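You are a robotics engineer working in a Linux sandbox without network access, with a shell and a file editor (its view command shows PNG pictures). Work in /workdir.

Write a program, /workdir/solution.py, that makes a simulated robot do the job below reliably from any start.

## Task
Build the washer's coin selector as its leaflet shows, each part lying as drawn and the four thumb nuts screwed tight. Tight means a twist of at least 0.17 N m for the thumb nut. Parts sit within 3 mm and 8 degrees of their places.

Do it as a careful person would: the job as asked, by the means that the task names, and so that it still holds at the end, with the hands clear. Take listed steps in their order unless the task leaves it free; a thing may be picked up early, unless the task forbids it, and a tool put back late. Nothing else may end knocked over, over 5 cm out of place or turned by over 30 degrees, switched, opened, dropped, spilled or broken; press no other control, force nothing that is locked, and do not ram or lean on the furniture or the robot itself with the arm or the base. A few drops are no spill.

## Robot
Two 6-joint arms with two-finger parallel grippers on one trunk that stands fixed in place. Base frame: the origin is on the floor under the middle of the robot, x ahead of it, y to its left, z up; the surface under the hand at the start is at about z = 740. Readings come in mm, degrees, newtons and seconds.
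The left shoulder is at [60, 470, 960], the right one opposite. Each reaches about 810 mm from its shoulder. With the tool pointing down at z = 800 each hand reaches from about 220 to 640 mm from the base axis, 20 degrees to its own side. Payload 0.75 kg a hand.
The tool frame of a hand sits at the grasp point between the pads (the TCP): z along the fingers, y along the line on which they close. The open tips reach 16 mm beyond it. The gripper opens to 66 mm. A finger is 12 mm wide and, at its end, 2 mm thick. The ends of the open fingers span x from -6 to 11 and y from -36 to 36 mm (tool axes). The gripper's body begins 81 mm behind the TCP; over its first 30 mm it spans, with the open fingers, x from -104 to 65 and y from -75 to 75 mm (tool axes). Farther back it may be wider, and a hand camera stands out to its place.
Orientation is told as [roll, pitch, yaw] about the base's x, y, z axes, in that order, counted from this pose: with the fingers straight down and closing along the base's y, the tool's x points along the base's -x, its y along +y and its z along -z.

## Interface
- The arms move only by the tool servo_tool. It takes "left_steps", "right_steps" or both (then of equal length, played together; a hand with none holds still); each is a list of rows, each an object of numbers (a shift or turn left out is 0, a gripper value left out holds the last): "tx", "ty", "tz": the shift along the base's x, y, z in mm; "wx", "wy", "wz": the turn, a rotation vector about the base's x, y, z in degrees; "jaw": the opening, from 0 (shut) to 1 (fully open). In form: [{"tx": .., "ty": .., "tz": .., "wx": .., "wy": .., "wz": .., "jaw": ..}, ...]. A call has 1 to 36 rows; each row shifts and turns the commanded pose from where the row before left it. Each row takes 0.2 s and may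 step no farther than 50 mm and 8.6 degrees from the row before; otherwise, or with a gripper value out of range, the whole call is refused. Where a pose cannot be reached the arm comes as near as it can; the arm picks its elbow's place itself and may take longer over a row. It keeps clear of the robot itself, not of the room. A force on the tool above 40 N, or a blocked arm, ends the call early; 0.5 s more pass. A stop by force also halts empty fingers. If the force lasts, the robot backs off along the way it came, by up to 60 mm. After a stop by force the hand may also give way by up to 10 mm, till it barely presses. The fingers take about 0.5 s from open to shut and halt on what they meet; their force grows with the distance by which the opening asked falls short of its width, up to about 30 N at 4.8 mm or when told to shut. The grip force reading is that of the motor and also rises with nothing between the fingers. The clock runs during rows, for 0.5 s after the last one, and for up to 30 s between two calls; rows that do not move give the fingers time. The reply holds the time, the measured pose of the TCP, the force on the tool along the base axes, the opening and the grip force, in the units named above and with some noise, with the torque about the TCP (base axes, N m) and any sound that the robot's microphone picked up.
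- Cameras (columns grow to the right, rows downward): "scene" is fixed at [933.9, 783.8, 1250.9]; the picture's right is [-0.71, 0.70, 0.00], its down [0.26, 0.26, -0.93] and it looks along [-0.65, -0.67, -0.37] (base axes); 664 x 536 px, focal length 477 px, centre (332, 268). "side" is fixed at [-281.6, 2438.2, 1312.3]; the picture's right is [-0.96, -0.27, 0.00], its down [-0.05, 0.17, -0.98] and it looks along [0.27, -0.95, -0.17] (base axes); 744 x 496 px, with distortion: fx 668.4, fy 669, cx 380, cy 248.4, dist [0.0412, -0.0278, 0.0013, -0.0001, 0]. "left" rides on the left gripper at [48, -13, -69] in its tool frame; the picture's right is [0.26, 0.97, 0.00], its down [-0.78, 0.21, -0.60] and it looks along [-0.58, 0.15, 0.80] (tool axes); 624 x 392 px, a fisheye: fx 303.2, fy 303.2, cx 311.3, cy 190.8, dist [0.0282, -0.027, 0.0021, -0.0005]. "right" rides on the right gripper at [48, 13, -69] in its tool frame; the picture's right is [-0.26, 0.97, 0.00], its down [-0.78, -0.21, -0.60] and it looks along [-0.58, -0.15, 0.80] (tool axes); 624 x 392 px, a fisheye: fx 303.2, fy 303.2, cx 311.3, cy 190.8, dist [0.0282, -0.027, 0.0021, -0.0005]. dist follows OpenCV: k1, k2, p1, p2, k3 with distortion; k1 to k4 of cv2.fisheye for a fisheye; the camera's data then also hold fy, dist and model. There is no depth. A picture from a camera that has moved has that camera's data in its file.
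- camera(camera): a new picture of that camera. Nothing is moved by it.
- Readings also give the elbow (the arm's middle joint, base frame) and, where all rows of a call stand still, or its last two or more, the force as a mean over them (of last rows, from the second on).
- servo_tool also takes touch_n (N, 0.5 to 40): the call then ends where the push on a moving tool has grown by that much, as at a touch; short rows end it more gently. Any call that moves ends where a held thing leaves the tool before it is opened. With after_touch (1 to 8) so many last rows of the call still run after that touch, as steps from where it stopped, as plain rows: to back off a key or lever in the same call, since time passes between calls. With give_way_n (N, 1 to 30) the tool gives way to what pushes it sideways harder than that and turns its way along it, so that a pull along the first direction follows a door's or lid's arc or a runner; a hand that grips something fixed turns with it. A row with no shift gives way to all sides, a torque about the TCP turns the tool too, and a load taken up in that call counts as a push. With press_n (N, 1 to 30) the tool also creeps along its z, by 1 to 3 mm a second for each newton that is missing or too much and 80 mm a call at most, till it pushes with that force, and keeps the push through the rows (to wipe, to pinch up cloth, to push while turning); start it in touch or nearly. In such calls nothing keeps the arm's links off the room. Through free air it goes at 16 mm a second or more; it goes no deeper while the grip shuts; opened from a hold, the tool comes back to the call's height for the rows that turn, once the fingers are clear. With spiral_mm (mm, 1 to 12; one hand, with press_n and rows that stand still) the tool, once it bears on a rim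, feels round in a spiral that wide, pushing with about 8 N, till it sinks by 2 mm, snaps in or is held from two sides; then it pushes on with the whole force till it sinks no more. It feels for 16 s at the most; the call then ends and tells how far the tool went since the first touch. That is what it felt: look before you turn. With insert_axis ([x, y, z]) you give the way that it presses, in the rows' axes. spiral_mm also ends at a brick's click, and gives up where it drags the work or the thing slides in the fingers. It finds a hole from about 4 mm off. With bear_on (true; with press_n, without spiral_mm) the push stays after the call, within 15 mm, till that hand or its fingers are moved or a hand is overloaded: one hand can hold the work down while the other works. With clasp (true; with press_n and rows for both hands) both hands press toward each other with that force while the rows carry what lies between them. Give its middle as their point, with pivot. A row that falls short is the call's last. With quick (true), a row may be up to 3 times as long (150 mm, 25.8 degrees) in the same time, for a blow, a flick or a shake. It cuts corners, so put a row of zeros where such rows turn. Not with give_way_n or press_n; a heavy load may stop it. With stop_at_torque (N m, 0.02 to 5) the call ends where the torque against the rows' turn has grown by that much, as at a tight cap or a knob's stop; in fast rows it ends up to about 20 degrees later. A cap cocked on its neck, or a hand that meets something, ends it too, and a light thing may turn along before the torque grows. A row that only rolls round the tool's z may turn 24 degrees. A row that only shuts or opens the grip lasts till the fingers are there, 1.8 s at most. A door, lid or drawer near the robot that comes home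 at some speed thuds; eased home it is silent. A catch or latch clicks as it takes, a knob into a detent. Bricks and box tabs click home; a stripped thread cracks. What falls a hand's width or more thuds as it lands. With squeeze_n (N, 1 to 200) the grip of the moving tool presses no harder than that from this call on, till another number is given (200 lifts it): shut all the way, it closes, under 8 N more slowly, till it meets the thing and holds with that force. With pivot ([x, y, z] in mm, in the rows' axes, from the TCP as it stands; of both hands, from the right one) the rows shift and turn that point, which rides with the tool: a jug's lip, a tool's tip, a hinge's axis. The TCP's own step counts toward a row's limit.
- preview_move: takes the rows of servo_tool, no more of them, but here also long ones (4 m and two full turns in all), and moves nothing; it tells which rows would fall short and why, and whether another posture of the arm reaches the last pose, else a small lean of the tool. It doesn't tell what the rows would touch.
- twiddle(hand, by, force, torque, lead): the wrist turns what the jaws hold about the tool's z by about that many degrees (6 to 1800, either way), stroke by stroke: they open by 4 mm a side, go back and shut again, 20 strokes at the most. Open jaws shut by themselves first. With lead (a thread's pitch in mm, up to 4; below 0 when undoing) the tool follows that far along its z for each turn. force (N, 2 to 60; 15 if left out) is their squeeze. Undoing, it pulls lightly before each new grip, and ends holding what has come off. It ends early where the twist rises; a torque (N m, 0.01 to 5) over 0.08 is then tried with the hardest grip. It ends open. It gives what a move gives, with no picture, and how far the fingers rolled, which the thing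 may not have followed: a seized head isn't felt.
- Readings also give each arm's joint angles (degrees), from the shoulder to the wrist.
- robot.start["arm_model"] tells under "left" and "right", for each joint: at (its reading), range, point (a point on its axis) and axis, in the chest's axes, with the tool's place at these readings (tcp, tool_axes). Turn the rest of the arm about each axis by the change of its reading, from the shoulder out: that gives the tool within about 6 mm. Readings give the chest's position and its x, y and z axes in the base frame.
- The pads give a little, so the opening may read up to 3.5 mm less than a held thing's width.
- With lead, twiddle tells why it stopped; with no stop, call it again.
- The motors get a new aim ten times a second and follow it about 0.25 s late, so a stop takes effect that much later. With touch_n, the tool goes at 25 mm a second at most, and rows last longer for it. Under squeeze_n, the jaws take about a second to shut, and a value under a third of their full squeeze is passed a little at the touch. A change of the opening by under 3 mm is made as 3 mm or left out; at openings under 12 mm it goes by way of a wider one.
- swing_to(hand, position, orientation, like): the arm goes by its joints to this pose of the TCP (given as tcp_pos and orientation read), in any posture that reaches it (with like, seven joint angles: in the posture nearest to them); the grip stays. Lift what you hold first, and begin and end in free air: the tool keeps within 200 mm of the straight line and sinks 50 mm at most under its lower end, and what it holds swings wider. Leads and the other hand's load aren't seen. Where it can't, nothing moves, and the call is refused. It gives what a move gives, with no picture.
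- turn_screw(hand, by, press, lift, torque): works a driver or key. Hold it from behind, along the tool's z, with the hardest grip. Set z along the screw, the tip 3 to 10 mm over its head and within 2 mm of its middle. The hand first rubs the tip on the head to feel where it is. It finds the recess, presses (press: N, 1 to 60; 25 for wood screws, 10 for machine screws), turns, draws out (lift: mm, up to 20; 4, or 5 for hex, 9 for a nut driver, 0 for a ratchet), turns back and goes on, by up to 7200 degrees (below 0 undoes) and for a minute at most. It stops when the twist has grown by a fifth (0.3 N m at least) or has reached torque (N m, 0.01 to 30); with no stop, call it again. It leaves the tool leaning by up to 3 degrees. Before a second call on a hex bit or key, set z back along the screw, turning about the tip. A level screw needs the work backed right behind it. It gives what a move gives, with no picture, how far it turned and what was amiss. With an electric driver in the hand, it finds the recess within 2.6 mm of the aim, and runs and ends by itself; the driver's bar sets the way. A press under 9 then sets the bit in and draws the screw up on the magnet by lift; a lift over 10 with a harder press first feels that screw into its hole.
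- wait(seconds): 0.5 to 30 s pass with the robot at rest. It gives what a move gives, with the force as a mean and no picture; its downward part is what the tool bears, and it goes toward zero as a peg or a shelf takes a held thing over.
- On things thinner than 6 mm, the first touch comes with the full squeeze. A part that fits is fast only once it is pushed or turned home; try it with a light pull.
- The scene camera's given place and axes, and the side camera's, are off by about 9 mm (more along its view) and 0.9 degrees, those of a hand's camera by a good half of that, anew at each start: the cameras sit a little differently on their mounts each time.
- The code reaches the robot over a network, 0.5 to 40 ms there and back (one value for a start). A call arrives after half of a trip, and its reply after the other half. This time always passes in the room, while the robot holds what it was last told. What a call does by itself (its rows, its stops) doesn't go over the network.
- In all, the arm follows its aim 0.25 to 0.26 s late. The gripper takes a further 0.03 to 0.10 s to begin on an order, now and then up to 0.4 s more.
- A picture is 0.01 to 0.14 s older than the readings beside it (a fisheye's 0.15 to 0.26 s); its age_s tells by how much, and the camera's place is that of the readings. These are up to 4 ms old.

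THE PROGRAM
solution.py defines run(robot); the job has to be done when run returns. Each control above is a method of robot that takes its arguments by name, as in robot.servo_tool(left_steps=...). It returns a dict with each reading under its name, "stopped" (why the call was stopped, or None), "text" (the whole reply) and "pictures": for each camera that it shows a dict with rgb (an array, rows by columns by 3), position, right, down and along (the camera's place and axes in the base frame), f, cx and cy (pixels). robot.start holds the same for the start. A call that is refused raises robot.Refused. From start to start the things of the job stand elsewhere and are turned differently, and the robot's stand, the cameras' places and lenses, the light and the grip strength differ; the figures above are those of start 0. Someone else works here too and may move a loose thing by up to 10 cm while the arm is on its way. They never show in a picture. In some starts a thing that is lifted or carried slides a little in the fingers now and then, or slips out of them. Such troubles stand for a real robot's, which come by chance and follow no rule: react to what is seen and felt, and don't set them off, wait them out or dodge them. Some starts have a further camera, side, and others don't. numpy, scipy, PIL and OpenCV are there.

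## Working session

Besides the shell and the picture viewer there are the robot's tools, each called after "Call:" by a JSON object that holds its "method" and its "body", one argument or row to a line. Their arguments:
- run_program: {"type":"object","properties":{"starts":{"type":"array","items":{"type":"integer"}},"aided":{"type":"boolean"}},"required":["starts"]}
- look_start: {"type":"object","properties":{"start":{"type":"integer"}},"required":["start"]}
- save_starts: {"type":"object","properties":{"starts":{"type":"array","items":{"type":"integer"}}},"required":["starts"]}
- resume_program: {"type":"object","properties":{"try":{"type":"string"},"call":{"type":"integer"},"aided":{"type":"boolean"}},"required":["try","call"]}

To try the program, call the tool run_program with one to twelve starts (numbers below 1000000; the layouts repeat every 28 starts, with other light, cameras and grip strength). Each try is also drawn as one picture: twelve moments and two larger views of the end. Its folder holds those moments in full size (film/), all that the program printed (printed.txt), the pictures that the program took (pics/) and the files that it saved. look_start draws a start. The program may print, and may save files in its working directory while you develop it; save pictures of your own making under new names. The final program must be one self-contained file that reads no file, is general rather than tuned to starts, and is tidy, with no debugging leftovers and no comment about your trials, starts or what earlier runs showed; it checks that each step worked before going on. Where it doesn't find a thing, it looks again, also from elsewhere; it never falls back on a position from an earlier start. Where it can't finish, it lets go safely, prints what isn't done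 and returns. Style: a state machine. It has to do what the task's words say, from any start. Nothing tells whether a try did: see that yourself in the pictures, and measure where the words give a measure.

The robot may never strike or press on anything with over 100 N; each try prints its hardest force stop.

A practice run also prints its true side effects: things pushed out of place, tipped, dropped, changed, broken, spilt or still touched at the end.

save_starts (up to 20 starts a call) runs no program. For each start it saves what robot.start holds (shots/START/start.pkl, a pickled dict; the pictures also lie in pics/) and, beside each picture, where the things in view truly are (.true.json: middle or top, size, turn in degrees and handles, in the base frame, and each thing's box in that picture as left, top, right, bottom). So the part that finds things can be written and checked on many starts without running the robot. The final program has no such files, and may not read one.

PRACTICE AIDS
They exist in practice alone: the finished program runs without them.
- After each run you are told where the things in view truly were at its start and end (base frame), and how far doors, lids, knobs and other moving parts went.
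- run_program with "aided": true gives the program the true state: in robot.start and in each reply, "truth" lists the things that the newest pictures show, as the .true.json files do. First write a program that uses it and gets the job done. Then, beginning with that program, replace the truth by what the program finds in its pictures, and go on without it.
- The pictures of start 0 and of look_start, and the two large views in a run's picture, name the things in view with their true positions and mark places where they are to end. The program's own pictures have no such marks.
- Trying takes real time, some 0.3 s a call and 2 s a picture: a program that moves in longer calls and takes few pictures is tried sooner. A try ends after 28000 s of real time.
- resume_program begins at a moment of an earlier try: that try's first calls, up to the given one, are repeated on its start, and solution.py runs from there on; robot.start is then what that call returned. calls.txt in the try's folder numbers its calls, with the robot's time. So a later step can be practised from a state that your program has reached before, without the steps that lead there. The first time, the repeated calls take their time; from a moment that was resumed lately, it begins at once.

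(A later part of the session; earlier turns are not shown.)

```bash
cd /workdir && cat src/a_geometry.py src/b_models.py
```

```text
"""Builds the washer's coin selector as its leaflet shows.

The hand cameras survey the bench, and everything is found by fitting models of its edges to their pictures. The base
plate also serves to calibrate the arms. Part by part, in the leaflet's order, the planner picks an arm and a hold;
a part that is toppled or cannot go straight to its seat is first laid down anew on the mat. Each part is lined up
over its seat by sight and checked there from several sides. The nuts are turned down in strokes and nipped up until
the wrist reads their twist. The state machine that runs all this is the class Job, at the end of the file.

Lengths are in mm and angles in degrees. A pose is a 4 x 4 matrix.
"""
import copy
import os
import time
from collections import Counter
from functools import lru_cache, partial
from itertools import product

os.environ.setdefault("OPENBLAS_NUM_THREADS", "1")

import cv2
import numpy as np
from scipy.linalg import block_diag
from scipy.optimize import linear_sum_assignment
from scipy.spatial import ConvexHull, cKDTree
from scipy.spatial.transform import Rotation

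# ------------------------------------------------------------------------------------------------ poses

EX, EY, EZ = np.eye(3)
TOOL_DOWN = np.diag([-1.0, 1.0, -1.0])


def unit(v):
    v = np.asarray(v, float)
    return v / np.maximum(np.linalg.norm(v, axis=-1, keepdims=True), 1e-9)


def spin(vector):
    """Rotation matrix of a rotation vector in degrees."""
    return cv2.Rodrigues(np.radians(np.asarray(vector, float)))[0]


def spin_vector(R):
    return Rotation.from_matrix(R).as_rotvec(degrees=True)


def angle(a, b):
    return float(np.degrees(np.arccos(np.clip(unit(a) @ unit(b), -1, 1))))


def heading(v):
    return float(np.degrees(np.arctan2(v[1], v[0])))


def pose(R=np.eye(3), t=(0, 0, 0)):
    T = np.eye(4)
    T[:3, :3], T[:3, 3] = R, t
    return T


def inverse(T):
    return pose(T[:3, :3].T, -T[:3, :3].T @ T[:3, 3])


def carry(T, points):
    return np.asarray(points, float) @ T[:3, :3].T + T[:3, 3]


def shifted(T, offset):
    return pose(T[:3, :3], T[:3, 3] + offset)


def turned(T, vector, about):
    R = spin(vector)
    return pose(R @ T[:3, :3], R @ (T[:3, 3] - about) + about)


def nudged(T, step):
    """T after a step of three turns about its own origin and three shifts."""
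    return pose(spin(step[:3]) @ T[:3, :3], T[:3, 3] + step[3:])


def step_between(A, B):
    """The step with which nudged() takes A to B."""
    return np.r_[spin_vector(B[:3, :3] @ A[:3, :3].T), B[:3, 3] - A[:3, 3]]


def lever(offset):
    """The matrix that turns a step of a body about one point into the same step about the point `offset` away."""
    A = np.eye(6)
    A[3:, :3] = np.radians(np.cross(np.eye(3), offset)).T
    return A


def aligning(a, b):
    """The smallest rotation that takes direction a to direction b."""
    axis = np.cross(a, b)
    if np.linalg.norm(axis) < 1e-6:
        axis = np.cross(a, EY if abs(a[1]) < 0.9 else EX)
    return spin(unit(axis) * angle(a, b))


def stiffness(turn_sd, shift_sd, axes=np.eye(3)):
    """Weights of a pose prior whose standard deviations are given along the columns of axes."""
    W = np.zeros((6, 6))
    W[:3, :3] = axes.T / np.broadcast_to(turn_sd, 3)[:, None]
    W[3:, 3:] = axes.T / np.broadcast_to(shift_sd, 3)[:, None]
    return W


# ------------------------------------------------------------------------------------------------ shapes

class Solid:
    """A convex body, kept as its corners and its bounding planes."""

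    def __init__(self, corners):
        self.corners = np.asarray(corners, float)
        self.planes = np.unique(ConvexHull(self.corners).equations.round(4), axis=0)
        self.middle = (self.corners.min(0) + self.corners.max(0)) / 2
        self.reach = np.linalg.norm(self.corners - self.middle, axis=1).max()

    def distance(self, points):
        """Distance from the surface, negative inside; too small beside corners."""
        return (points @ self.planes[:, :3].T + self.planes[:, 3]).max(-1)

    def hides(self, eye, points, margin):
        start = self.planes[:, :3] @ eye + self.planes[:, 3] - margin
        slope = (points - eye) @ self.planes[:, :3].T
        cut = -start / np.where(np.abs(slope) < 1e-9, 1e-9, slope)
        enter = np.where(slope < 0, cut, 0).max(1)
        leave = np.where(slope >= 0, cut, 1).min(1)
        return np.maximum(enter, 0) < np.minimum(leave, 1)


def edge_samples(a, b, n1, n2, radius, spacing):
    """Rows of (corner point, tangent, the two faces' normals, rounding radius, side) along a straight edge."""
    a, b = np.asarray(a, float), np.asarray(b, float)
    count = max(1, int(np.linalg.norm(b - a) / spacing))
    share = (np.arange(count) + 0.75) / (count + 0.5)
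    rest = np.r_[unit(b - a), n1, n2, radius, 0]
    return np.c_[a + share[:, None] * (b - a), np.tile(rest, (count, 1))]


def ring_samples(u, v, r, z, up, outward, radius, spacing):
    count = max(12, int(2 * np.pi * r / spacing))
    a = np.arange(count) * 2 * np.pi / count
    out = np.c_[np.cos(a), np.sin(a), 0 * a]
    return np.c_[out * r + [u, v, z], np.cross(EZ, out), np.tile(EZ * up, (count, 1)), out * outward,
                 np.full(count, radius), np.zeros(count)]


class Prism(Solid):
    """An upright prism over a convex outline that runs anticlockwise."""

    def __init__(self, outline, z0, z1, radius=0.3, spacing=2.0):
        foot, top = (np.c_[outline, np.full(len(outline), z)] for z in (z0, z1))
        super().__init__(np.r_[foot, top])
        out = unit(np.cross(np.roll(foot, -1, 0) - foot, EZ))
        rows = []
        for i in range(len(outline)):
            rows += [edge_samples(top[i - 1], top[i], EZ, out[i - 1], radius, spacing),
                     edge_samples(foot[i - 1], foot[i], -EZ, out[i - 1], radius, spacing),
                     edge_samples(foot[i], top[i], out[i - 1], out[i], radius, spacing)]
        self.edges = np.vstack(rows)


class Cylinder(Solid):
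    def __init__(self, u, v, r, z0, z1, radius=0.3, spacing=2.0):
        a = np.arange(16) * np.pi / 8
        ring = np.c_[u + r * np.cos(a), v + r * np.sin(a), 0 * a]
        super().__init__(np.r_[ring + z0 * EZ, ring + z1 * EZ])
        flank = edge_samples([u, v, z0], [u, v, z1], 0 * EZ, 0 * EZ, r, spacing)
        side = np.eye(14)[13]
        self.edges = np.vstack([ring_samples(u, v, r, z1, 1, 1, radius, spacing),
                                ring_samples(u, v, r, z0, -1, 1, radius, spacing), flank + side, flank - side])


def rectangle(u, v, width, depth):
    return np.array([[-1, -1], [1, -1], [1, 1], [-1, 1]]) * [width / 2, depth / 2] + [u, v]


def widened(outline, by):
    along = unit(np.roll(outline, -1, 0) - outline)
    out = along[:, ::-1] * [1, -1]
    before = np.roll(out, 1, 0)
    return outline + by * (out + before) / (1 + (out * before).sum(1, keepdims=True))


def block(u, v, width, depth, z0, z1, **style):
    return Prism(rectangle(u, v, width, depth), z0, z1, **style)


def bore(u, v, diameter, z0, z1):
    """The two rims of a through hole."""
    return np.r_[ring_samples(u, v, diameter / 2, z1, 1, -1, 0.2, 1.3),
                 ring_samples(u, v, diameter / 2, z0, -1, -1, 0.2, 1.3)]


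def painted(outline, z, spacing=2.5):
    """The border of a flat mark on a top face."""
    ring = np.c_[outline, np.full(len(outline), z)]
    return np.vstack([edge_samples(a, b, EZ, EZ, 0, spacing) for a, b in zip(ring, np.roll(ring, -1, 0))])


class Shape:
    """A rigid thing made of convex solids, with the edges by which it is found in pictures. Of a polished one only
    the top face shows, since its sides mirror the ground."""

    def __init__(self, solids, marks=(), plain=(), is_polished=False):
        self.solids, self.is_polished = list(solids) + list(plain), is_polished
        rows = []
        for solid in solids:
            E = solid.edges
            probes = E[:, :3] + 0.3 * (E[:, 9:12] - E[:, 6:9])
            buried = np.zeros(len(E), bool)
            for other in self.solids:
                if other is not solid:
                    buried |= (other.distance(probes) < 0) | (other.distance(E[:, :3]) < -0.1)
            rows.append(E[~buried])
        self.edges = np.vstack(rows + list(marks) + [np.zeros((0, 14))])
        self.corners = np.vstack([solid.corners for solid in self.solids] or [self.edges[:, :3]])
        self.reach = np.linalg.norm(self.corners, axis=1).max()

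    def distance(self, points):
        return np.min([solid.distance(points) for solid in self.solids], axis=0)

    def hides(self, eye, points, margin=0.0):
        hidden = np.zeros(len(points), bool)
        way = unit(points - eye)
        for solid in self.solids:
            offset = solid.middle - eye
            near = offset @ offset - (way @ offset) ** 2 < (solid.reach + margin + 0.1) ** 2
            near &= ~hidden
            if near.any():
                hidden[near] = solid.hides(eye, points[near], margin)
        return hidden

    def outline(self, eye):
        """For an eye in the shape's frame: each edge sample's seen point, its outward direction where it is a
        silhouette (else zero), and whether the shape itself leaves it visible."""
        E = self.edges
        corner, tangent, n1, n2, radius, side = E[:, :3], E[:, 3:6], E[:, 6:9], E[:, 9:12], E[:, 12:13], E[:, 13]
        to_eye = unit(eye - corner)
        sees1, sees2 = (n1 * to_eye).sum(1) > 0, (n2 * to_eye).sum(1) > 0
        across = unit(np.cross(tangent, to_eye))
        across *= np.where(side != 0, side, np.sign((across * (n1 + n2)).sum(1)))[:, None]
        silhouette = (sees1 != sees2) | (side != 0)
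        centre = corner - radius * (n1 + n2) / np.maximum(1 + (n1 * n2).sum(1, keepdims=True), 0.2)
        points = centre + radius * np.where(silhouette[:, None], across, unit(n1 + n2))
        probe = np.where((side != 0)[:, None], points + 0.1 * across, corner + 0.1 * (n1 + n2))
        visible = sees1 | sees2 | (side != 0)
        visible[visible] = ~self.hides(eye, probe[visible])
        return points, across * silhouette[:, None], visible




# ------------------------------------------------------------------------------------------------ the kit

TABLE, MAT, PLATE_TOP = 740.0, 751.0, 761.0
STUDS = [(-83, 53), (83, 53), (-83, -53), (83, -53)]
STUD_TOP, COVER_TOP, PIN_TOP, POCKET_TOP = 37.0, 20.0, 11.0, 4.0
WEDGE = np.array([(-13, -12), (13, -12), (0, 12)], float)


def seat(u, v, w, turn=0.0):
    """A pose on the plate, whose frame has u to the right, v away from the robot and w up from its top face."""
    return pose(spin(turn * EZ), (u, v, w))


class Grip:
    """A way to hold a part: the fingers close along `across` on the point `middle`, `width` apart. A grip on a corner
    and the face opposite has to be nearly level, with the pads well past the corner."""

    def __init__(self, middle, across, width, cost=0.0, on_corner=False):
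        self.middle, self.across, self.width, self.cost = np.array(middle, float), unit(across), width, cost
        self.on_corner = on_corner


class Kind:
    """A sort of part. Its frame lies in the middle of its box, with z up as it sits in the selector.

    `twins` are the turns that leave it looking the same; a round part may also be turned freely about z. `lookalikes`
    are the poses in which it looks nearly the same, and `turnovers` those in which it does so upside down.
    `catch` is how far over its seat it meets the pins or walls that take it, and it slides down on them until it is
    `short_of_seat` over it."""

    def __init__(self, name, tint, shape, seats, catch, grips, twins=(), is_round=False, holes=(), short_of_seat=0.0):
        self.name, self.tint, self.shape, self.seats, self.catch = name, tint, shape, seats, catch
        self.grips, self.is_round, self.holes, self.short_of_seat = grips, is_round, holes, short_of_seat
        self.twins = [np.eye(4)] + [pose(spin(turn)) for turn in twins]
        self.lookalikes, self.turnovers = [np.eye(4)], []
        self.half_height = -shape.corners[:, 2].min()


def drilled(solids, holes, diameter=5.7, z0=-7.0, z1=7.0):
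    return Shape(solids, [bore(u, v, diameter, z0, z1) for u, v in holes])


def round_grips(diameter, length):
    return [Grip((0, 0, 0), EX, diameter), Grip((0, 0, 0), EZ, length, 0.5)]


def bar_grips(across, width, offsets, height=0.0):
    return [Grip((offset, 0, height), across, width, abs(offset) / 12) for offset in offsets]


# A tint is a range of hue, saturation and value.
RED, ORANGE = [(-15, 16), (0.25, 1), (0.1, 1)], [(12, 46), (0.5, 1), (0.15, 1)]
BRASS, YELLOW = [(22, 68), (0.5, 1), (0.1, 1)], [(37, 70), (0.3, 1), (0.2, 1)]
GREEN, BLUE = [(90, 165), (0.22, 1), (0.08, 1)], [(185, 235), (0.25, 1), (0.1, 1)]
WHITE, DARK = [(-90, 270), (0, 0.38), (0.45, 1)], [(-90, 115), (0, 0.55), (0, 0.6)]
STEEL = [(-90, 45), (0, 0.8), (0.15, 1)]
FLIP, HALF_TURNS = [180 * EX], [180 * EZ, 180 * EX, 180 * EY]
ROLLER = Kind("roller", WHITE, drilled([Cylinder(0, 0, 9, -7, 7, 0.6)], [(0, 0)]), [seat(34, 30, 7)], PIN_TOP,
              round_grips(18, 14), FLIP, True, [(0, 0)])
SHORT_RAMP = Kind("short ramp", ORANGE, drilled([block(0, 0, 48, 12, -7, 7, radius=0.4)], [(-15, 0), (15, 0)]),
                  [seat(38, -12, 7, 18)], PIN_TOP,
                  bar_grips(EY, 12, (0, -12, 12)) + bar_grips(EZ, 14, [0]) + [Grip((0, 0, 0), EX, 48, 0.7)], HALF_TURNS,
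                  holes=[(-15, 0), (15, 0)])
LONG_RAMP = Kind("long ramp", BRASS, drilled([block(0, 0, 68, 12, -7, 7, radius=0.2)], [(-24, 0), (24, 0)]),
                 [seat(-33, 28, 7, -14)], PIN_TOP, bar_grips(EY, 12, (0, -12, 12, -22, 22)) + bar_grips(EZ, 14, [0]),
                 HALF_TURNS, holes=[(-24, 0), (24, 0)])
ANVIL = Kind("anvil", STEEL, Shape([block(0, 0, 14, 22, -7, 7, radius=0.5, spacing=1.3)], is_polished=True),
             [seat(82, 12, 7)], POCKET_TOP,
             [Grip((0, 0, 0), EX, 14), Grip((0, 0, 0), EY, 22, 0.3), Grip((0, 0, 0), EZ, 14)], HALF_TURNS)
MAGNET = Kind("magnet", DARK, Shape([Cylinder(0, 0, 8, -7, 7, 1.0)]), [seat(6, 53, 7)], POCKET_TOP,
              round_grips(16, 14), FLIP, True)
PARTING_WEDGE = Kind("wedge", RED, Shape([Prism(WEDGE, -7, 7, 0.2)]), [seat(0, -47, 7)], POCKET_TOP,
                     [Grip((0, 0, 0), EY, 24, 0.0, True), Grip((0, -3, 0), EZ, 14)]
                     + [Grip((2.95 * side, -6.55, 0), (-24 * side, 13, 0), 22.9, 0.3, True) for side in (1, -1)],
                     [180 * EY])
PARTING_WEDGE.lookalikes = [turned(np.eye(4), turn * EZ, -4 * EY) for turn in (0, 120, -120)]
SWITCH = Kind("switch", DARK, drilled([block(0, -1.5, 30, 16, -7, 7, radius=0.4), block(-8, 8, 6, 3, -3, 3)],
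                                      [(-9, -1.5), (9, -1.5)]), [seat(46, -44.5, 7)], PIN_TOP,
              [Grip((0, -1.5, 0), EX, 30), Grip((5, -1.5, 0), EY, 16, 0.3), Grip((0, -1.5, 0), EZ, 14)],
              holes=[(-9, -1.5), (9, -1.5)])
LEVER = Kind("lever", GREEN, drilled([Cylinder(21, 0, 8, -7, 7, 0.4), block(-2, 0, 44, 8, -7, 7, radius=0.4),
                                      block(-26, 0, 6, 20, -7, 7, radius=1.0)], [(21, 0)]),
             [seat(-87, -8, 7)], PIN_TOP,
             bar_grips(EY, 8, (3, -8)) + [Grip((0, 0, 0), EX, 58, 14.0), Grip((0, 0, 0), EZ, 14)], FLIP,
             holes=[(21, 0)])
CRADLE = Kind("cradle", BLUE, drilled([Cylinder(-10, -4.5, 8, -7, 7, 0.4), block(4, -4.5, 28, 8, -7, 7, radius=0.4),
                                       block(-10, 4, 8, 17, -7, 7, radius=0.4)], [(-10, -4.5)]),
              [seat(-23, -13.5, 7)], PIN_TOP,
              [Grip((8, -4.5, 0), EY, 8), Grip((0, -4.5, 0), EX, 36, 0.7), Grip((-10, 0, 0), EY, 25, 0.7),
               Grip((-6, -4.5, 0), EZ, 14)], holes=[(-10, -4.5)])
SPACER = Kind("spacer", YELLOW, drilled([Cylinder(0, 0, 7, -8, 8, 0.6)], [(0, 0)], 6.8, -8.0, 8.0),
              [seat(u, v, 8) for u, v in STUDS], STUD_TOP, round_grips(14, 16), FLIP, True, [(0, 0)])
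NUT = Kind("nut", BRASS,
           drilled([Cylinder(0, 0, 12.85, -2.4, 6.5, 1.2), Cylinder(0, 0, 7.5, -6.5, -2.4, 0.6)],
                   [(0, 0)], 6.0, -6.5, 6.5),
           [seat(u, v, COVER_TOP + 6.5) for u, v in STUDS], STUD_TOP - COVER_TOP,
           [Grip((0, 0, 2), EX, 25), Grip((0, 0, 0), EZ, 13, 0.5)], (), True, [(0, 0)], 6.0)
SWITCH.turnovers, NUT.turnovers = [pose(spin(180 * EY))], [pose(spin(180 * EX))]
COVER = Kind("cover", DARK,
             Shape([block(0, 0, 50, 12, -7, 11, radius=0.8)],
                   [painted(rectangle(0, 0, 194, 134), -7.2, 7.0)]
                   + [ring_samples(u, v, 3.75, -7.2, 1, -1, 0, 2.0) for u, v in STUDS]),
             [seat(0, 0, 27)], STUD_TOP - 16, bar_grips(EY, 12, (0, -12, 12), 4) + [Grip((0, 0, 4), EX, 50, 0.3)],
             [180 * EZ], holes=STUDS)
COVER.half_height = 11.0
LEAFLET_STEPS = [[ROLLER, SHORT_RAMP, LONG_RAMP], [ANVIL, MAGNET, PARTING_WEDGE], [SWITCH, LEVER, CRADLE],
                 [SPACER], [COVER], [NUT]]
KINDS = [kind for step in LEAFLET_STEPS for kind in step]


def pocket(inner, outer):
    """The rims and feet of a pocket's wall."""
    rows = []
    for outline, sign in ((inner, -1), (outer, 1)):
        ring = np.c_[outline, np.zeros(len(outline))]
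        for a, b in zip(ring, np.roll(ring, -1, 0)):
            n = sign * unit(np.cross(b - a, EZ))
            rows += [edge_samples(a + POCKET_TOP * EZ, b + POCKET_TOP * EZ, EZ, n, 0, 2.7),
                     edge_samples(a, b, n, n, 0, 2.7)]
    return np.vstack(rows)


def base_plate():
    """The plate's shape, the solids on it that the fingers have to keep clear of, and its pockets."""
    fine = dict(radius=0.05, spacing=2.3)
    solids = [Cylinder(u, v, 3, 14.8, STUD_TOP - 2, 1.7, 2.7) for u, v in STUDS]
    solids += [Cylinder(u, v, 2.9, 0, 15.8, **fine) for u, v in STUDS]
    for kind in (ROLLER, SHORT_RAMP, LONG_RAMP, SWITCH, LEVER, CRADLE):
        solids += [Cylinder(*carry(kind.seats[0], [u, v, 0])[:2], 2.5, 0, 9.9, **fine) for u, v in kind.holes]
    solids += [block(u, v + side * 6.3, 5.8, 2.2, 0, 4, **fine) for u, v in ((-11, -18), (-90, -8)) for side in (1, -1)]
    solids += [block(-47.4 + side * 15, 63.4, 3, 6.8, 0, 7.8, **fine) for side in (1, -1)]
    around = np.arange(20) * np.pi / 10
    pockets = [rectangle(82, 12, 14, 22), 8 * np.c_[np.cos(around), np.sin(around)] + (6, 53), WEDGE + (0, -47)]
    marks = [pocket(widened(outline, 0.55), widened(outline, 2.65)) for outline in pockets]
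    marks += [painted(rectangle(*label), 0, 2.7)
              for label in ((-47.4, 62.2, 26.6, 8.3), (-45, -61, 30, 8), (45, -61, 30, 8))]
    slab = block(0, 0, 193.6, 133.9, -10.3, -0.15, radius=3.3, spacing=5.3)
    rims = [Prism(widened(outline, by), 0, POCKET_TOP) for by in (2.65, 1.0) for outline in pockets]
    return Shape(solids + [slab], marks), solids + [slab] + rims, Shape([], plain=rims[:len(pockets)])


PLATE, PLATE_SOLIDS, POCKETS = base_plate()
PLATE_BLOCK = Shape([], plain=[block(0, 0, 194, 134, -10, 2)] + PLATE_SOLIDS[:4])

# The bench is told in the frame of the mat's top face, with u to the right and v away from the robot.
MAT_HALF = np.array([450.0, 170.0])
MAT_GREEN = Shape([], [painted(rectangle(0, 0, 890, 330), 0, 6.0)])
MAT_SLAB = Shape([], plain=[block(0, 0, 898, 338, -11, -2.5)])
BATTENS = Shape([block(-275, 90 + side * 35, 150, 10, 0, 14) for side in (1, -1)])
BASKET = Shape([block(428, 295, 304, 200, -11, 80, spacing=6.0)], plain=[block(428, 320, 304, 150, -11, 130)])
LEAFLET = Shape([], [painted(rectangle(0, 160, 420, 320), 0, 8.0)], plain=[block(0, 160, 420, 330, -20, -0.5)])
LEAFLET_SLOPE = 60.0
# The beam on which the robot's arms stand, in the base frame, with the berth that the robot gives it.
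BEAM = Shape([], plain=[block(-30, 0, 420, 1160, 765, 848)])

# ------------------------------------------------------------------------------------------------ the gripper

FULL_OPENING = 66.0
CLEAR_HEIGHT = 820.0
# Behind the fingers, in the tool's frame: their rail, the wrist, the hand camera, and the bracket opposite it.
BODY_SOLIDS = [Solid([(x, side * y, z) for x, y in ((-26, 74), (12, 74), (-36, 25), (27, 25))
                      for side in (1, -1) for z in (-78, -103)])]
BODY_SOLIDS += [Solid([(x, y, z) for x, z in profile for y in (-half, half)]) for half, profile in (
    (28, ((-42, -103), (27, -103), (27, -190), (-42, -190))),
    (26, ((66, -76), (50, -63), (20, -92), (20, -102), (54, -92))),
    (24, ((-98, -92), (-109, -118), (-70, -138), (-30, -130), (-30, -108))))]
GRIPPER_BODY = Shape([], plain=BODY_SOLIDS)
GRIPPER_SKIN = np.vstack([(solid.corners[:, None] + solid.corners)[np.triu_indices(len(solid.corners))] / 2
                          for solid in BODY_SOLIDS])
GRIPPER_CORNERS = np.r_[GRIPPER_BODY.corners, [(x, y, 16) for x in (-2, 9) for y in (-35, 35)]]
FINGER_NEAR_EDGE = np.array([(8.41, 1.88, 16), (19.64, 25.79, -40)])
FINGER_FAR_EDGE = np.array([(-1.31, 0.03, 16), (-26.33, 6.79, -55)])
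FINGER_TIP_EDGE = np.array([(-1.2, 0.02, 15.65), (8.3, 0.14, 15.92)])


def on_finger(points, side, opening):
    return (np.array(points, float) + [0, opening / 2, 0]) * [1, side, 1]


@lru_cache(maxsize=None)
def fingers(opening):
    """Both fingers in the tool's frame, each as a blade and the thick root behind it."""
    blade = [*FINGER_NEAR_EDGE, *FINGER_FAR_EDGE, (8.4, 0, 16), (-1.3, 2, 16), (19.6, 5, -40), (-26, 22, -55)]
    root = [(x, y, z) for y in (6, 26) for x, z in ((20, -38), (26, -48), (26, -58), (10, -85), (-38, -85), (-26, -55))]
    return Shape([], plain=[Solid(on_finger(part, side, opening)) for side in (1, -1) for part in (blade, root)])


def finger_edges(opening):
    """The straight edges of the fingers that a hand camera sees against the room."""
    marks = []
    for side in (1, -1):
        for (a, b), spacing in ((FINGER_NEAR_EDGE, 2.4), (FINGER_FAR_EDGE, 2.8), (FINGER_TIP_EDGE, 1.2)):
            marks.append(edge_samples(*on_finger([a + 0.05 * (b - a), a + 0.85 * (b - a)], side, opening),
                                      EX, EX, 0, spacing))
    return Shape([], marks)
```

```bash
cd /workdir && cat src/c_vision.py src/d_arm.py
```

```text
# ------------------------------------------------------------------------------------------------ pictures

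class Picture:
    """A picture of a hand camera. `camera` is its pose, `blockers` lists (shape, pose, margin) that may hide things,
    and `gains` take the camera's cast out of its colours."""

    BINS = 8

    def __init__(self, data, camera, blockers=()):
        self.data, self.rgb = data, data["rgb"]
        self.camera, self.blockers, self.gains = camera, list(blockers), np.ones(3)
        self.focal = np.array([data["f"], data.get("fy", data["f"])])
        self.centre = np.array([data["cx"], data["cy"]])
        self.dist = np.asarray(data["dist"], float)[:4]
        self.size = np.array(self.rgb.shape[1::-1])
        self.smooth = cv2.GaussianBlur(self.rgb.astype(np.float32), (0, 0), 0.7)
        steps = np.linalg.norm(self.smooth[2::3, ::3] - self.smooth[:-2:3, ::3], axis=2) / 2
        self.faint = max(2.0, 2.5 * float(np.percentile(steps[steps > 0], 35)))
        self._responses = None

    @property
    def eye(self):
        return self.camera[:3, 3]

    def placed(self, camera, blockers):
        """The same picture with another pose of its camera and other blockers."""
        other = copy.copy(self)
        other.camera, other.blockers = camera, list(blockers)
        return other

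    def _stretch(self, theta):
        t, k = theta * theta, self.dist
        return 1 + t * (k[0] + t * (k[1] + t * (k[2] + t * k[3])))

    def project(self, points):
        c = (points - self.eye) @ self.camera[:3, :3]
        r = np.maximum(np.hypot(c[..., 0], c[..., 1]), 1e-9)
        theta = np.minimum(np.arctan2(r, c[..., 2]), 1.5)
        return self.centre + self.focal * c[..., :2] * (theta * self._stretch(theta) / r)[..., None]

    def rays(self, pixels):
        xy = (np.asarray(pixels, float) - self.centre) / self.focal
        r = np.maximum(np.linalg.norm(xy, axis=-1, keepdims=True), 1e-9)
        theta = r
        for _ in range(6):
            theta = r / self._stretch(theta)
        return np.concatenate([xy * np.sin(theta) / r, np.cos(theta)], -1) @ self.camera[:3, :3].T

    def onto(self, pixels, z):
        """Where the pixels' rays meet the level plane at height z."""
        way = self.rays(pixels)
        return self.eye + way * (z - self.eye[2]) / np.minimum(way[..., 2:], -0.02)

    def inside(self, pixels, border=4):
        lit = np.linalg.norm(pixels - self.centre, axis=-1) < 0.52 * self.size[0] - border
        return lit & (pixels >= border).all(-1) & (pixels < self.size - 1 - border).all(-1)

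    def shows(self, points, pixels=None):
        seen = self.inside(self.project(points) if pixels is None else pixels)
        for shape, T, margin in self.blockers:
            if seen.any():
                back = inverse(T)
                seen[seen] = ~shape.hides(carry(back, self.eye), carry(back, points[seen]), margin)
        return seen

    def colours(self, pixels):
        if not np.size(pixels):
            return np.zeros((0, 3))
        grid = np.asarray(pixels, np.float32).reshape(-1, np.shape(pixels)[-2], 2)
        found = cv2.remap(self.smooth, grid, None, cv2.INTER_LINEAR, borderMode=cv2.BORDER_REPLICATE)
        return found.reshape(np.shape(pixels)[:-1] + (3,))

    def balanced(self, colours):
        """The colours without the cast. A channel at its limit is not dimmed, since it may be brighter than it shows."""
        clipped = np.clip((colours - 242) / 10, 0, 1)
        return np.float32(np.minimum(colours * (self.gains + clipped * np.maximum(1 - self.gains, 0)), 255))

    def colours_at(self, points):
        return self.balanced(self.colours(self.project(points)))

    def responses(self):
        """For each of BINS directions, how clearly an edge runs across that direction within a pixel or so."""
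        if self._responses is None:
            image = cv2.GaussianBlur(self.smooth, (0, 0), 0.7)
            gx, gy = (cv2.Sobel(image, cv2.CV_32F, dx, 1 - dx, scale=0.125) for dx in (1, 0))
            xx, yy, xy = (gx * gx).sum(2), (gy * gy).sum(2), (gx * gy).sum(2)
            power = np.sqrt((xx - yy) ** 2 + 4 * xy ** 2) + 1e-6
            strength = power / (power + self.faint ** 2)
            crest = strength * np.sqrt(power / cv2.dilate(power, np.ones((5, 5))))
            maps = []
            for k in range(self.BINS):
                double = 2 * np.pi * k / self.BINS
                along = np.maximum(((xx - yy) * np.cos(double) + 2 * xy * np.sin(double)) / power, 0)
                maps.append(cv2.dilate(np.uint8(255 * crest * along * along), np.ones((3, 3))))
            self._responses = np.array(maps)
        return self._responses

    def trace(self, shape, T):
        """The visible edge samples of a shape: points, pixels, normals (outward on silhouettes), silhouette flags."""
        points, outward, visible = shape.outline(carry(inverse(T), self.eye))
        if shape.is_polished:
            visible &= np.maximum(shape.edges[:, 6:9] @ T[2, :3], shape.edges[:, 9:12] @ T[2, :3]) > 0.6
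        points = carry(T, points[visible])
        pixels = self.project(points)
        seen = self.shows(points, pixels)
        points, pixels, outward = points[seen], pixels[seen], outward[visible][seen] @ T[:3, :3].T
        along = self.project(points + 0.2 * shape.edges[visible, 3:6][seen] @ T[:3, :3].T) - pixels
        normals = unit(along[:, ::-1] * [-1, 1])
        flip = ((self.project(points + 0.2 * outward) - pixels) * normals).sum(1) < 0
        normals[flip] *= -1
        return points, pixels, normals, outward.any(1)

    def nearest_edges(self, pixels, normals, span):
        """Along each normal, the offset of the likeliest edge within span pixels, and how clear it is (0 to 1)."""
        s = np.arange(-span - 1, span + 1.01, 0.5)
        grid = pixels[:, None] + s[None, :, None] * normals[:, None]
        side = normals[:, None, ::-1] * [-1.2, 1.2]
        before, middle, after = (self.colours(grid + k * side) for k in (-1, 0, 1))
        profile = (before + middle + after) / 3
        slope = np.linalg.norm(profile[:, 2:] - profile[:, :-2], axis=2)
        lengthwise = np.linalg.norm(after - before, axis=2)[:, 2:-2] / 2.4
        peak, s = slope[:, 1:-1], s[2:-2]
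        clear = peak ** 2 / (peak ** 2 + self.faint ** 2 + 4 * lengthwise ** 2)
        clear *= (peak >= slope[:, :-2]) & (peak > slope[:, 2:])
        worth = clear * np.sqrt(peak / (peak.max(1, keepdims=True) + 1e-6)) * np.exp(-2 * (s / span) ** 2)
        i, j = np.arange(len(pixels)), worth.argmax(1)
        a, b, c = slope[i, j], slope[i, j + 1], slope[i, j + 2]
        return s[j] + np.clip(0.25 * (a - c) / np.minimum(a - 2 * b + c, -1e-6), -0.3, 0.3), clear[i, j]

    def best_shift(self, shape, T, span):
        """Slides the shape's edges over the picture by up to span pixels. Returns the best score and pose."""
        _, pixels, normals, _ = self.trace(shape, T)
        if len(pixels) < 12:
            return 0.0, T
        every = max(1, len(pixels) // 90)
        bins = np.round(np.arctan2(normals[:, 1], normals[:, 0]) * self.BINS / np.pi).astype(int) % self.BINS
        steps = np.arange(-span, span + 1, 1 if span <= 8 else 2)
        u, v = (np.clip(pixels[::every, k, None].round().astype(int) + steps, 0, self.size[k] - 1) for k in (0, 1))
        scores = self.responses()[bins[::every, None, None], v[:, :, None], u[:, None, :]].mean(0) / 255
        row, column = np.unravel_index(scores.argmax(), scores.shape)
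        middle = pixels.mean(0)
        old, new = self.rays([middle, middle + [steps[column], steps[row]]])
        return float(scores[row, column]), shifted(T, (new - old) * np.linalg.norm(T[:3, 3] - self.eye))


class Fit:
    """A fitted pose with its covariance. `score` is the share of its edges that the pictures confirm, and `weakest`
    is that share among the edges of the least confirmed direction."""

    def __init__(self, T, score=0.0, weakest=0.0, count=0, covariance=np.eye(6) * 1e4):
        self.T, self.score, self.weakest, self.count, self.covariance = T, score, weakest, count, covariance


SWELLING = 0.2
DIRECTIONS = np.array([np.cos(np.arange(6) * np.pi / 6), np.sin(np.arange(6) * np.pi / 6)])


def fit_pose(shape, pictures, T, weights, spans=(6, 4, 3, 2), expected=None):
    """Draws the shape's edges onto those of the pictures, held by a prior of the given weights about `expected`.

    Blur and glare let a thing look a little larger or smaller than it is; that swelling is a seventh unknown."""
    expected = T if expected is None else expected
    prior = block_diag(weights.T @ weights, SWELLING ** -2)
    result = Fit(T)
    for span in spans:
        seen = []
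        for picture in pictures:
            points, pixels, normals, silhouette = picture.trace(shape, T)
            if len(points) >= 6:
                offsets, clear = picture.nearest_edges(pixels, normals, span)
                slopes = np.stack([((picture.project(points + 0.05 * e) - pixels) * normals).sum(1) / 0.05
                                   for e in np.eye(3)], 1)
                J = np.c_[np.radians(np.cross(points - T[:3, 3], slopes)), slopes,
                          silhouette * np.linalg.norm(slopes, axis=1)]
                seen.append((J, offsets, clear, np.where(silhouette | shape.is_polished, 1.0, 0.5), normals))
        if not seen:
            return Fit(T)
        J, offsets, clear, worth, normals = (np.concatenate(column) for column in zip(*seen))
        noise = 0.4 * np.sqrt(max(1.0, len(J) / 40))
        off_prior, step = np.r_[step_between(expected, T), 0], np.zeros(7)
        for scale in (span / 2, span / 3, span / 4):
            w = worth * clear / (1 + ((offsets - J @ step) / max(scale, 0.6)) ** 2) / noise ** 2
            information = J.T @ (J * w[:, None]) + prior
            step = np.linalg.solve(information, J.T @ (w * offsets) - prior @ off_prior)
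        T, step[6] = nudged(T, step[:6]), np.clip(step[6], -2 * SWELLING, 2 * SWELLING)
        agree = clear * np.exp(-0.5 * ((offsets - J @ step) / 0.9) ** 2)
        shares = worth[:, None] * (normals @ DIRECTIONS) ** 6
        result = Fit(T, float(agree @ worth / worth.sum()), float((agree @ shares / (shares.sum(0) + 0.5)).min()),
                     len(J), np.linalg.inv(information)[:6, :6])
    return result




# ------------------------------------------------------------------------------------------------ the arms

UPPER_ARM, FOREARM, HAND = 305.94, 300.0, 199.7
HAND_TO_TOOL = np.array([[0, 0, 1], [0, 1, 0], [-1, 0, 0]], float)


def hinge(axis, radians):
    c, s = np.cos(radians), np.sin(radians)
    i, j = (axis + 1) % 3, (axis + 2) % 3
    R = np.zeros(np.shape(radians) + (3, 3))
    R[..., axis, axis], R[..., i, i], R[..., j, j], R[..., j, i], R[..., i, j] = 1, c, c, s, -s
    return R


def forward(shoulder, joints):
    """The tool's pose and the step that it makes per degree of each joint.

    The joints are: the arm's heading, the upper arm's dip below level, the elbow's bend, and the wrist's roll,
    pitch and second roll."""
    R, point, axes, points = np.eye(3), np.array(shoulder, float), [], []
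    for axis, turn, length in zip((2, 1, 1, 0, 1, 0), np.radians(joints), (0, UPPER_ARM, FOREARM, 0, HAND, 0)):
        axes.append(R[:, axis])
        points.append(point)
        R = R @ hinge(axis, turn)
        point = point + length * R[:, 0]
    axes = np.array(axes)
    return pose(R @ HAND_TO_TOOL, point), np.c_[axes, np.radians(np.cross(axes, point - np.array(points)))].T


def backward(shoulder, T):
    """The joints for one pose or a stack of poses. Out of reach, the elbow's bend is zero."""
    wrist = T[..., :3, 3] - HAND * T[..., :3, 2] - shoulder
    x, y, z = np.moveaxis(wrist, -1, 0)
    bend = np.arccos(np.clip((x * x + y * y + z * z - UPPER_ARM ** 2 - FOREARM ** 2)
                             / (2 * UPPER_ARM * FOREARM), -1, 1))
    dip = -np.arctan2(z, np.hypot(x, y)) - np.arctan2(FOREARM * np.sin(bend), UPPER_ARM + FOREARM * np.cos(bend))
    swing = np.arctan2(y, x)
    N = hinge(1, -dip - bend) @ hinge(2, -swing) @ T[..., :3, :3] @ HAND_TO_TOOL.T
    return np.degrees(np.stack([swing, dip, bend, np.arctan2(N[..., 1, 0], -N[..., 2, 0]),
                                np.arccos(np.clip(N[..., 0, 0], -1, 1)), np.arctan2(N[..., 0, 1], N[..., 0, 2])], -1))


def reading_pose(reply, side):
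    turn = Rotation.from_euler("xyz", reply[side + "_orientation"], degrees=True).as_matrix()
    return pose(turn @ TOOL_DOWN, reply[side + "_tcp_pos"])


def camera_pose(data):
    return pose(Rotation.from_matrix(np.array([data["right"], data["down"], data["along"]]).T).as_matrix(),
                data["position"])


def usual_lead(joints, ways):
    """By how much the command leads joints that last ran the given ways (1, -1, or 0 for neither)."""
    reach = (UPPER_ARM * np.cos(np.radians(joints[1])) + FOREARM * np.cos(np.radians(joints[1] + joints[2]))) / 540
    return np.array([0, -1.15 * reach, -0.38, 0, 0, 0]) + ways * np.array([0.15, 0.83 * reach, 0.2, 0.12, 0.12, 0.12])


class Slipped(Exception):
    """The part has left the fingers."""


class Hindered(Exception):
    """A move that should have been free was stopped."""


class HandPicture(Picture):
    """A picture together with the posture in which the arm took it. `others` are its blockers beside the fingers."""

    def __init__(self, arm, data, joints, opening, others=()):
        super().__init__(data, None)
        self.arm, self.joints, self.opening = arm, joints, opening
        self.locate(others)

    def locate(self, others=()):
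        """Places the picture by the arm's latest calibration, and returns it."""
        self.tool = self.arm.pose_at(self.joints)
        self.camera, self.gains = self.tool @ self.arm.mount, self.arm.gains
        self.blockers = [(fingers(round(self.opening)), self.tool, 1.0), *others]
        return self


class Arm:
    """One arm with its gripper and camera. Poses are those of the true fingers, as far as they are calibrated.

    The joints sag, and stick until their command leads them far enough. So the command is kept track of, and exact
    moves end with each joint running the same way every time, which makes its lead repeat."""

    ROWS = 36
    SETTLING_TIME = 0.5
    ROW_KEYS = ("wx", "wy", "wz", "tx", "ty", "tz")
    TIPS = 18 * EZ
    DEAD_BAND = np.array([0.3, 2.2, 1.1, 0.2, 0.6, 0.2])
    NEWTON_METRES_PER_DEGREE = 2.7

    def __init__(self, robot, side):
        self.robot, self.side = robot, side
        self.sign = 1 if side == "left" else -1
        self.shoulder = np.array([60.0, 470.0 * self.sign, 960.0])
        self.true_shoulder, self.offsets, self.flange = self.shoulder, np.zeros(6), np.eye(4)
        self.given_mount = inverse(reading_pose(robot.start, side)) @ camera_pose(robot.start["pictures"][side])
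        self.mount, self.gains = self.given_mount, np.ones(3)
        self.command, self.ways = None, np.zeros(6)
        self.trim, self.trimmed_at = None, np.zeros(6)
        self.load = None
        self.take_in(robot.start)

    def take_in(self, reply):
        self.reply = reply
        self.joints = backward(self.shoulder, reading_pose(reply, self.side))
        self.opening = float(reply[self.side + "_grip_width"])
        if self.load and self.opening < self.load.grip.width - 5:
            self.command = None
            raise Slipped

    def call(self, control, **arguments):
        try:
            self.take_in(control(**arguments))
        except self.robot.Refused as refusal:
            raise Hindered(str(refusal)) from None

    def pose_at(self, joints):
        return forward(self.true_shoulder, joints + self.offsets)[0] @ self.flange

    def joints_for(self, T):
        return backward(self.true_shoulder, T @ inverse(self.flange)) - self.offsets

    @property
    def tool(self):
        return self.pose_at(self.joints)

    def miss(self, T, across=1.0):
        """How far the fingertips are from their place. An error in height counts less, and one along the line on which
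        they close counts by the factor `across`."""
        step = lever(self.tool[:3, :3] @ self.TIPS) @ step_between(self.tool, T)
        step[3:] -= (1 - across) * T[:3, 1] * (T[:3, 1] @ step[3:])
        return float(np.linalg.norm(step * [0.08, 0.08, 0.4, 1, 1, 0.35]))

    def look(self, blockers=()):
        time.sleep(self.SETTLING_TIME)
        data = self.robot.camera(camera=self.side)["pictures"][self.side]
        self.joints = backward(self.shoulder, camera_pose(data) @ inverse(self.given_mount))
        return HandPicture(self, data, self.joints, self.opening, blockers)

    def swing(self, aim):
        """Sets the command to these joint values, which must be near the present ones."""
        T, self.command = forward(self.shoulder, aim)[0], None
        angles = Rotation.from_matrix(T[:3, :3] @ TOOL_DOWN).as_euler("xyz", degrees=True)
        self.call(self.robot.swing_to, hand=self.side, position=T[:3, 3].tolist(), orientation=angles.tolist(),
                  like=list(self.reply[self.side + "_joint angles"]))
        self.command = None if self.reply["stopped"] else T

    def relax(self):
        """Sets the command to where it just holds the arm up."""
        self.ways = np.zeros(6)
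        self.swing(self.joints + usual_lead(self.joints, self.ways))

    def rows_through(self, aims, step_mm=49.0):
        """The rows that take the command through these joint values."""
        if self.command is None:
            self.relax()
        rows, last = [], self.command
        for aim in aims:
            T = forward(self.shoulder, aim)[0]
            step = step_between(last, T)
            only_rolls = np.linalg.norm(np.r_[np.cross(step[:3], T[:3, 2]), step[3:]]) < 0.01
            count = int(max(np.linalg.norm(step[:3]) / (23.5 if only_rolls else 8.5),
                            np.linalg.norm(step[3:]) / step_mm)) + 1
            rows += [dict(zip(self.ROW_KEYS, (step / count).tolist())) for _ in range(count)]
            last = T
        return rows

    def play(self, rows, **options):
        """Plays rows, in as many calls as they need. Returns why they were stopped, or None."""
        command, self.command = self.command, None
        for first in range(0, len(rows), self.ROWS):
            self.call(self.robot.servo_tool, **{self.side + "_steps": rows[first:first + self.ROWS]}, **options)
            if self.reply["stopped"]:
                return self.reply["stopped"]
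        if command is not None and "press_n" not in options:
            for row in rows:
                command = nudged(command, np.array([row.get(key, 0.0) for key in self.ROW_KEYS]))
            self.command = command
        return None

    def line(self, T, step_mm=15.0, start=None):
        """The joint path of a straight move to T."""
        start = self.tool if start is None else start
        step = step_between(start, T)
        count = int(max(np.linalg.norm(step[:3]) / 8, np.linalg.norm(step[3:]) / step_mm)) + 1
        return [self.joints_for(nudged(start, step * (k + 1) / count)) for k in range(count)]

    def aloft(self, T):
        """T, raised if need be until the gripper and its load pass over all that lies on the mat."""
        points = np.r_[GRIPPER_CORNERS, self.load.corners] if self.load else GRIPPER_CORNERS
        return shifted(T, EZ * max(0.0, CLEAR_HEIGHT - carry(T, points)[:, 2].min()))

    def route(self, stops):
        """The joint path that rises, goes by the joints from stop to stop, and comes straight down on the last."""
        start, end = self.tool, stops[-1]
        stops = [self.aloft(T) for T in (start, *stops)]
        path = self.line(stops[0], 20.0) if stops[0][2, 3] > start[2, 3] + 1 else []
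        for A, B in zip(stops, stops[1:]):
            a, b = self.joints_for(A), self.joints_for(B)
            span = np.abs(b - a)
            count = int(max(span[:3].max() / 4.2, span[3:].max() / 7.5, np.linalg.norm(B[:3, 3] - A[:3, 3]) / 40)) + 1
            path += [self.joints_for(self.aloft(self.pose_at(a + (b - a) * (k + 1) / count))) for k in range(count)]
        return path + (self.line(end, 15.0, stops[-1]) if stops[-1][2, 3] > end[2, 3] + 1 else [])

    def rows_along(self, path):
        """The rows that make the joints follow a path."""
        aims, last, ways = [], self.joints, self.ways
        for joints in path:
            moves = np.abs(joints - last) > 0.05
            ways, last = np.where(moves, np.sign(joints - last), ways), np.where(moves, joints, last)
            aims.append(joints + usual_lead(joints, ways))
        rows, self.ways = self.rows_through(aims), ways
        return rows

    def follow(self, path, opening=None, at_end=False):
        """Moves through free air along a joint path, and changes the opening on the way or at the end."""
        rows = self.rows_along(path) + [{}]
        if opening is not None:
            rows[-at_end]["jaw"] = opening / FULL_OPENING
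        if self.play(rows):
            raise Hindered(self.reply["stopped"])

    def screw(self, start, centre, turns, torque):
        """From the tool's pose `start`, goes through these clockwise turns about the upright through centre.

        Returns the turn reached; it ends early where that takes the torque."""
        path = [self.joints_for(turned(start, -EZ * turn, centre)) for turn in turns]
        self.play(self.rows_along(path), stop_at_torque=torque)
        return (heading(start[:, 1]) - heading(self.tool[:, 1]) + 20) % 360 - 20

    @property
    def twist(self):
        """The torque with which the fingers turn something clockwise about the upright, by the wrist's last motor."""
        axis = reading_pose(self.reply, self.side)[:3, 2]
        return float(axis @ self.reply[self.side + "_wrist_torque"] / axis[2])

    def travel(self, *stops, opening=None):
        if np.abs(self.joints_for(stops[-1]) - self.trimmed_at).max() > 12:
            self.trim = None
        self.follow(self.route(stops), opening)

    def rise(self, mm):
        self.follow(self.line(shifted(self.tool, mm * EZ), 8.0))

    def goal_for(self, T):
        """The joints for an exact move to T. Close to the last one, the elbow keeps its bend and the tool tips a little
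        instead, since a nearly straight elbow has to travel far for a small change."""
        goal, axis, tips = self.joints_for(T), unit(np.cross(EZ, T[:3, 3] - self.shoulder)), carry(T, self.TIPS)
        tip = 0.1 * (self.trimmed_at[2] - goal[2]) / (self.joints_for(turned(T, 0.1 * axis, tips))[2] - goal[2] + 1e-9)
        return self.joints_for(turned(T, tip * axis, tips)) if self.trim is not None and abs(tip) < 2.0 else goal

    def come_down(self, T, blockers=()):
        """Comes down on T from a little above and takes a picture there. The miss trims the next command."""
        goal = self.goal_for(T)
        fall = (self.joints_for(T) - self.joints_for(shifted(T, 5 * EZ))) * [1, 1, 0, 1, 1, 1]
        self.ways = np.where(fall < -0.05, -1, 1)
        trim, gain = (np.zeros(6), 0.9) if self.trim is None else (self.trim, 0.6)
        aim = goal + usual_lead(goal, self.ways) + trim
        self.swing(aim - self.ways * (np.maximum(np.abs(fall), 0.25) + self.DEAD_BAND))
        time.sleep(self.SETTLING_TIME)
        self.swing(aim)
        picture = self.look(blockers)
        if not self.reply["stopped"]:
            trim = np.clip(trim + gain * (goal - self.joints), -0.9, 0.9)
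        self.trim, self.trimmed_at = trim, goal
        note("  down", (lever(18 * T[:3, 2]) @ step_between(T, self.tool)), "trim", self.trim)  #D
        return picture

    def dip(self, T):
        """Goes on down to T after come_down, just as exactly."""
        goal = self.goal_for(T)
        self.swing(goal + usual_lead(goal, self.ways) + self.trim)

    def lower(self, T, push):
        """Goes on down to T slowly after come_down, and then pushes for a moment with so many newtons."""
        goal = self.goal_for(T)
        aim = goal + (usual_lead(goal, self.ways) + self.trim) * [0, 1, 1, 1, 1, 1]
        torques = -push * np.degrees(forward(self.shoulder, goal)[1][5]) / 1000
        pushing = aim + torques / self.NEWTON_METRES_PER_DEGREE
        self.play(self.rows_through([aim, pushing, pushing, aim], 2.5))

    def feel_for_hole(self):
        down = reading_pose(self.reply, self.side)[:3, :3] @ self.tool[:3, :3].T @ -EZ
        self.play([{}] * 3, press_n=5, spiral_mm=2.5, insert_axis=down.tolist())

    def set_opening(self, opening):
        self.play([{"jaw": float(np.clip(opening / FULL_OPENING, 0, 1))}])

    def shut(self):
        """Shuts the fingers until they press."""
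        for _ in range(3):
            self.set_opening(0)
            if self.reply[self.side + "_finger_force"] > 12:
                break
```

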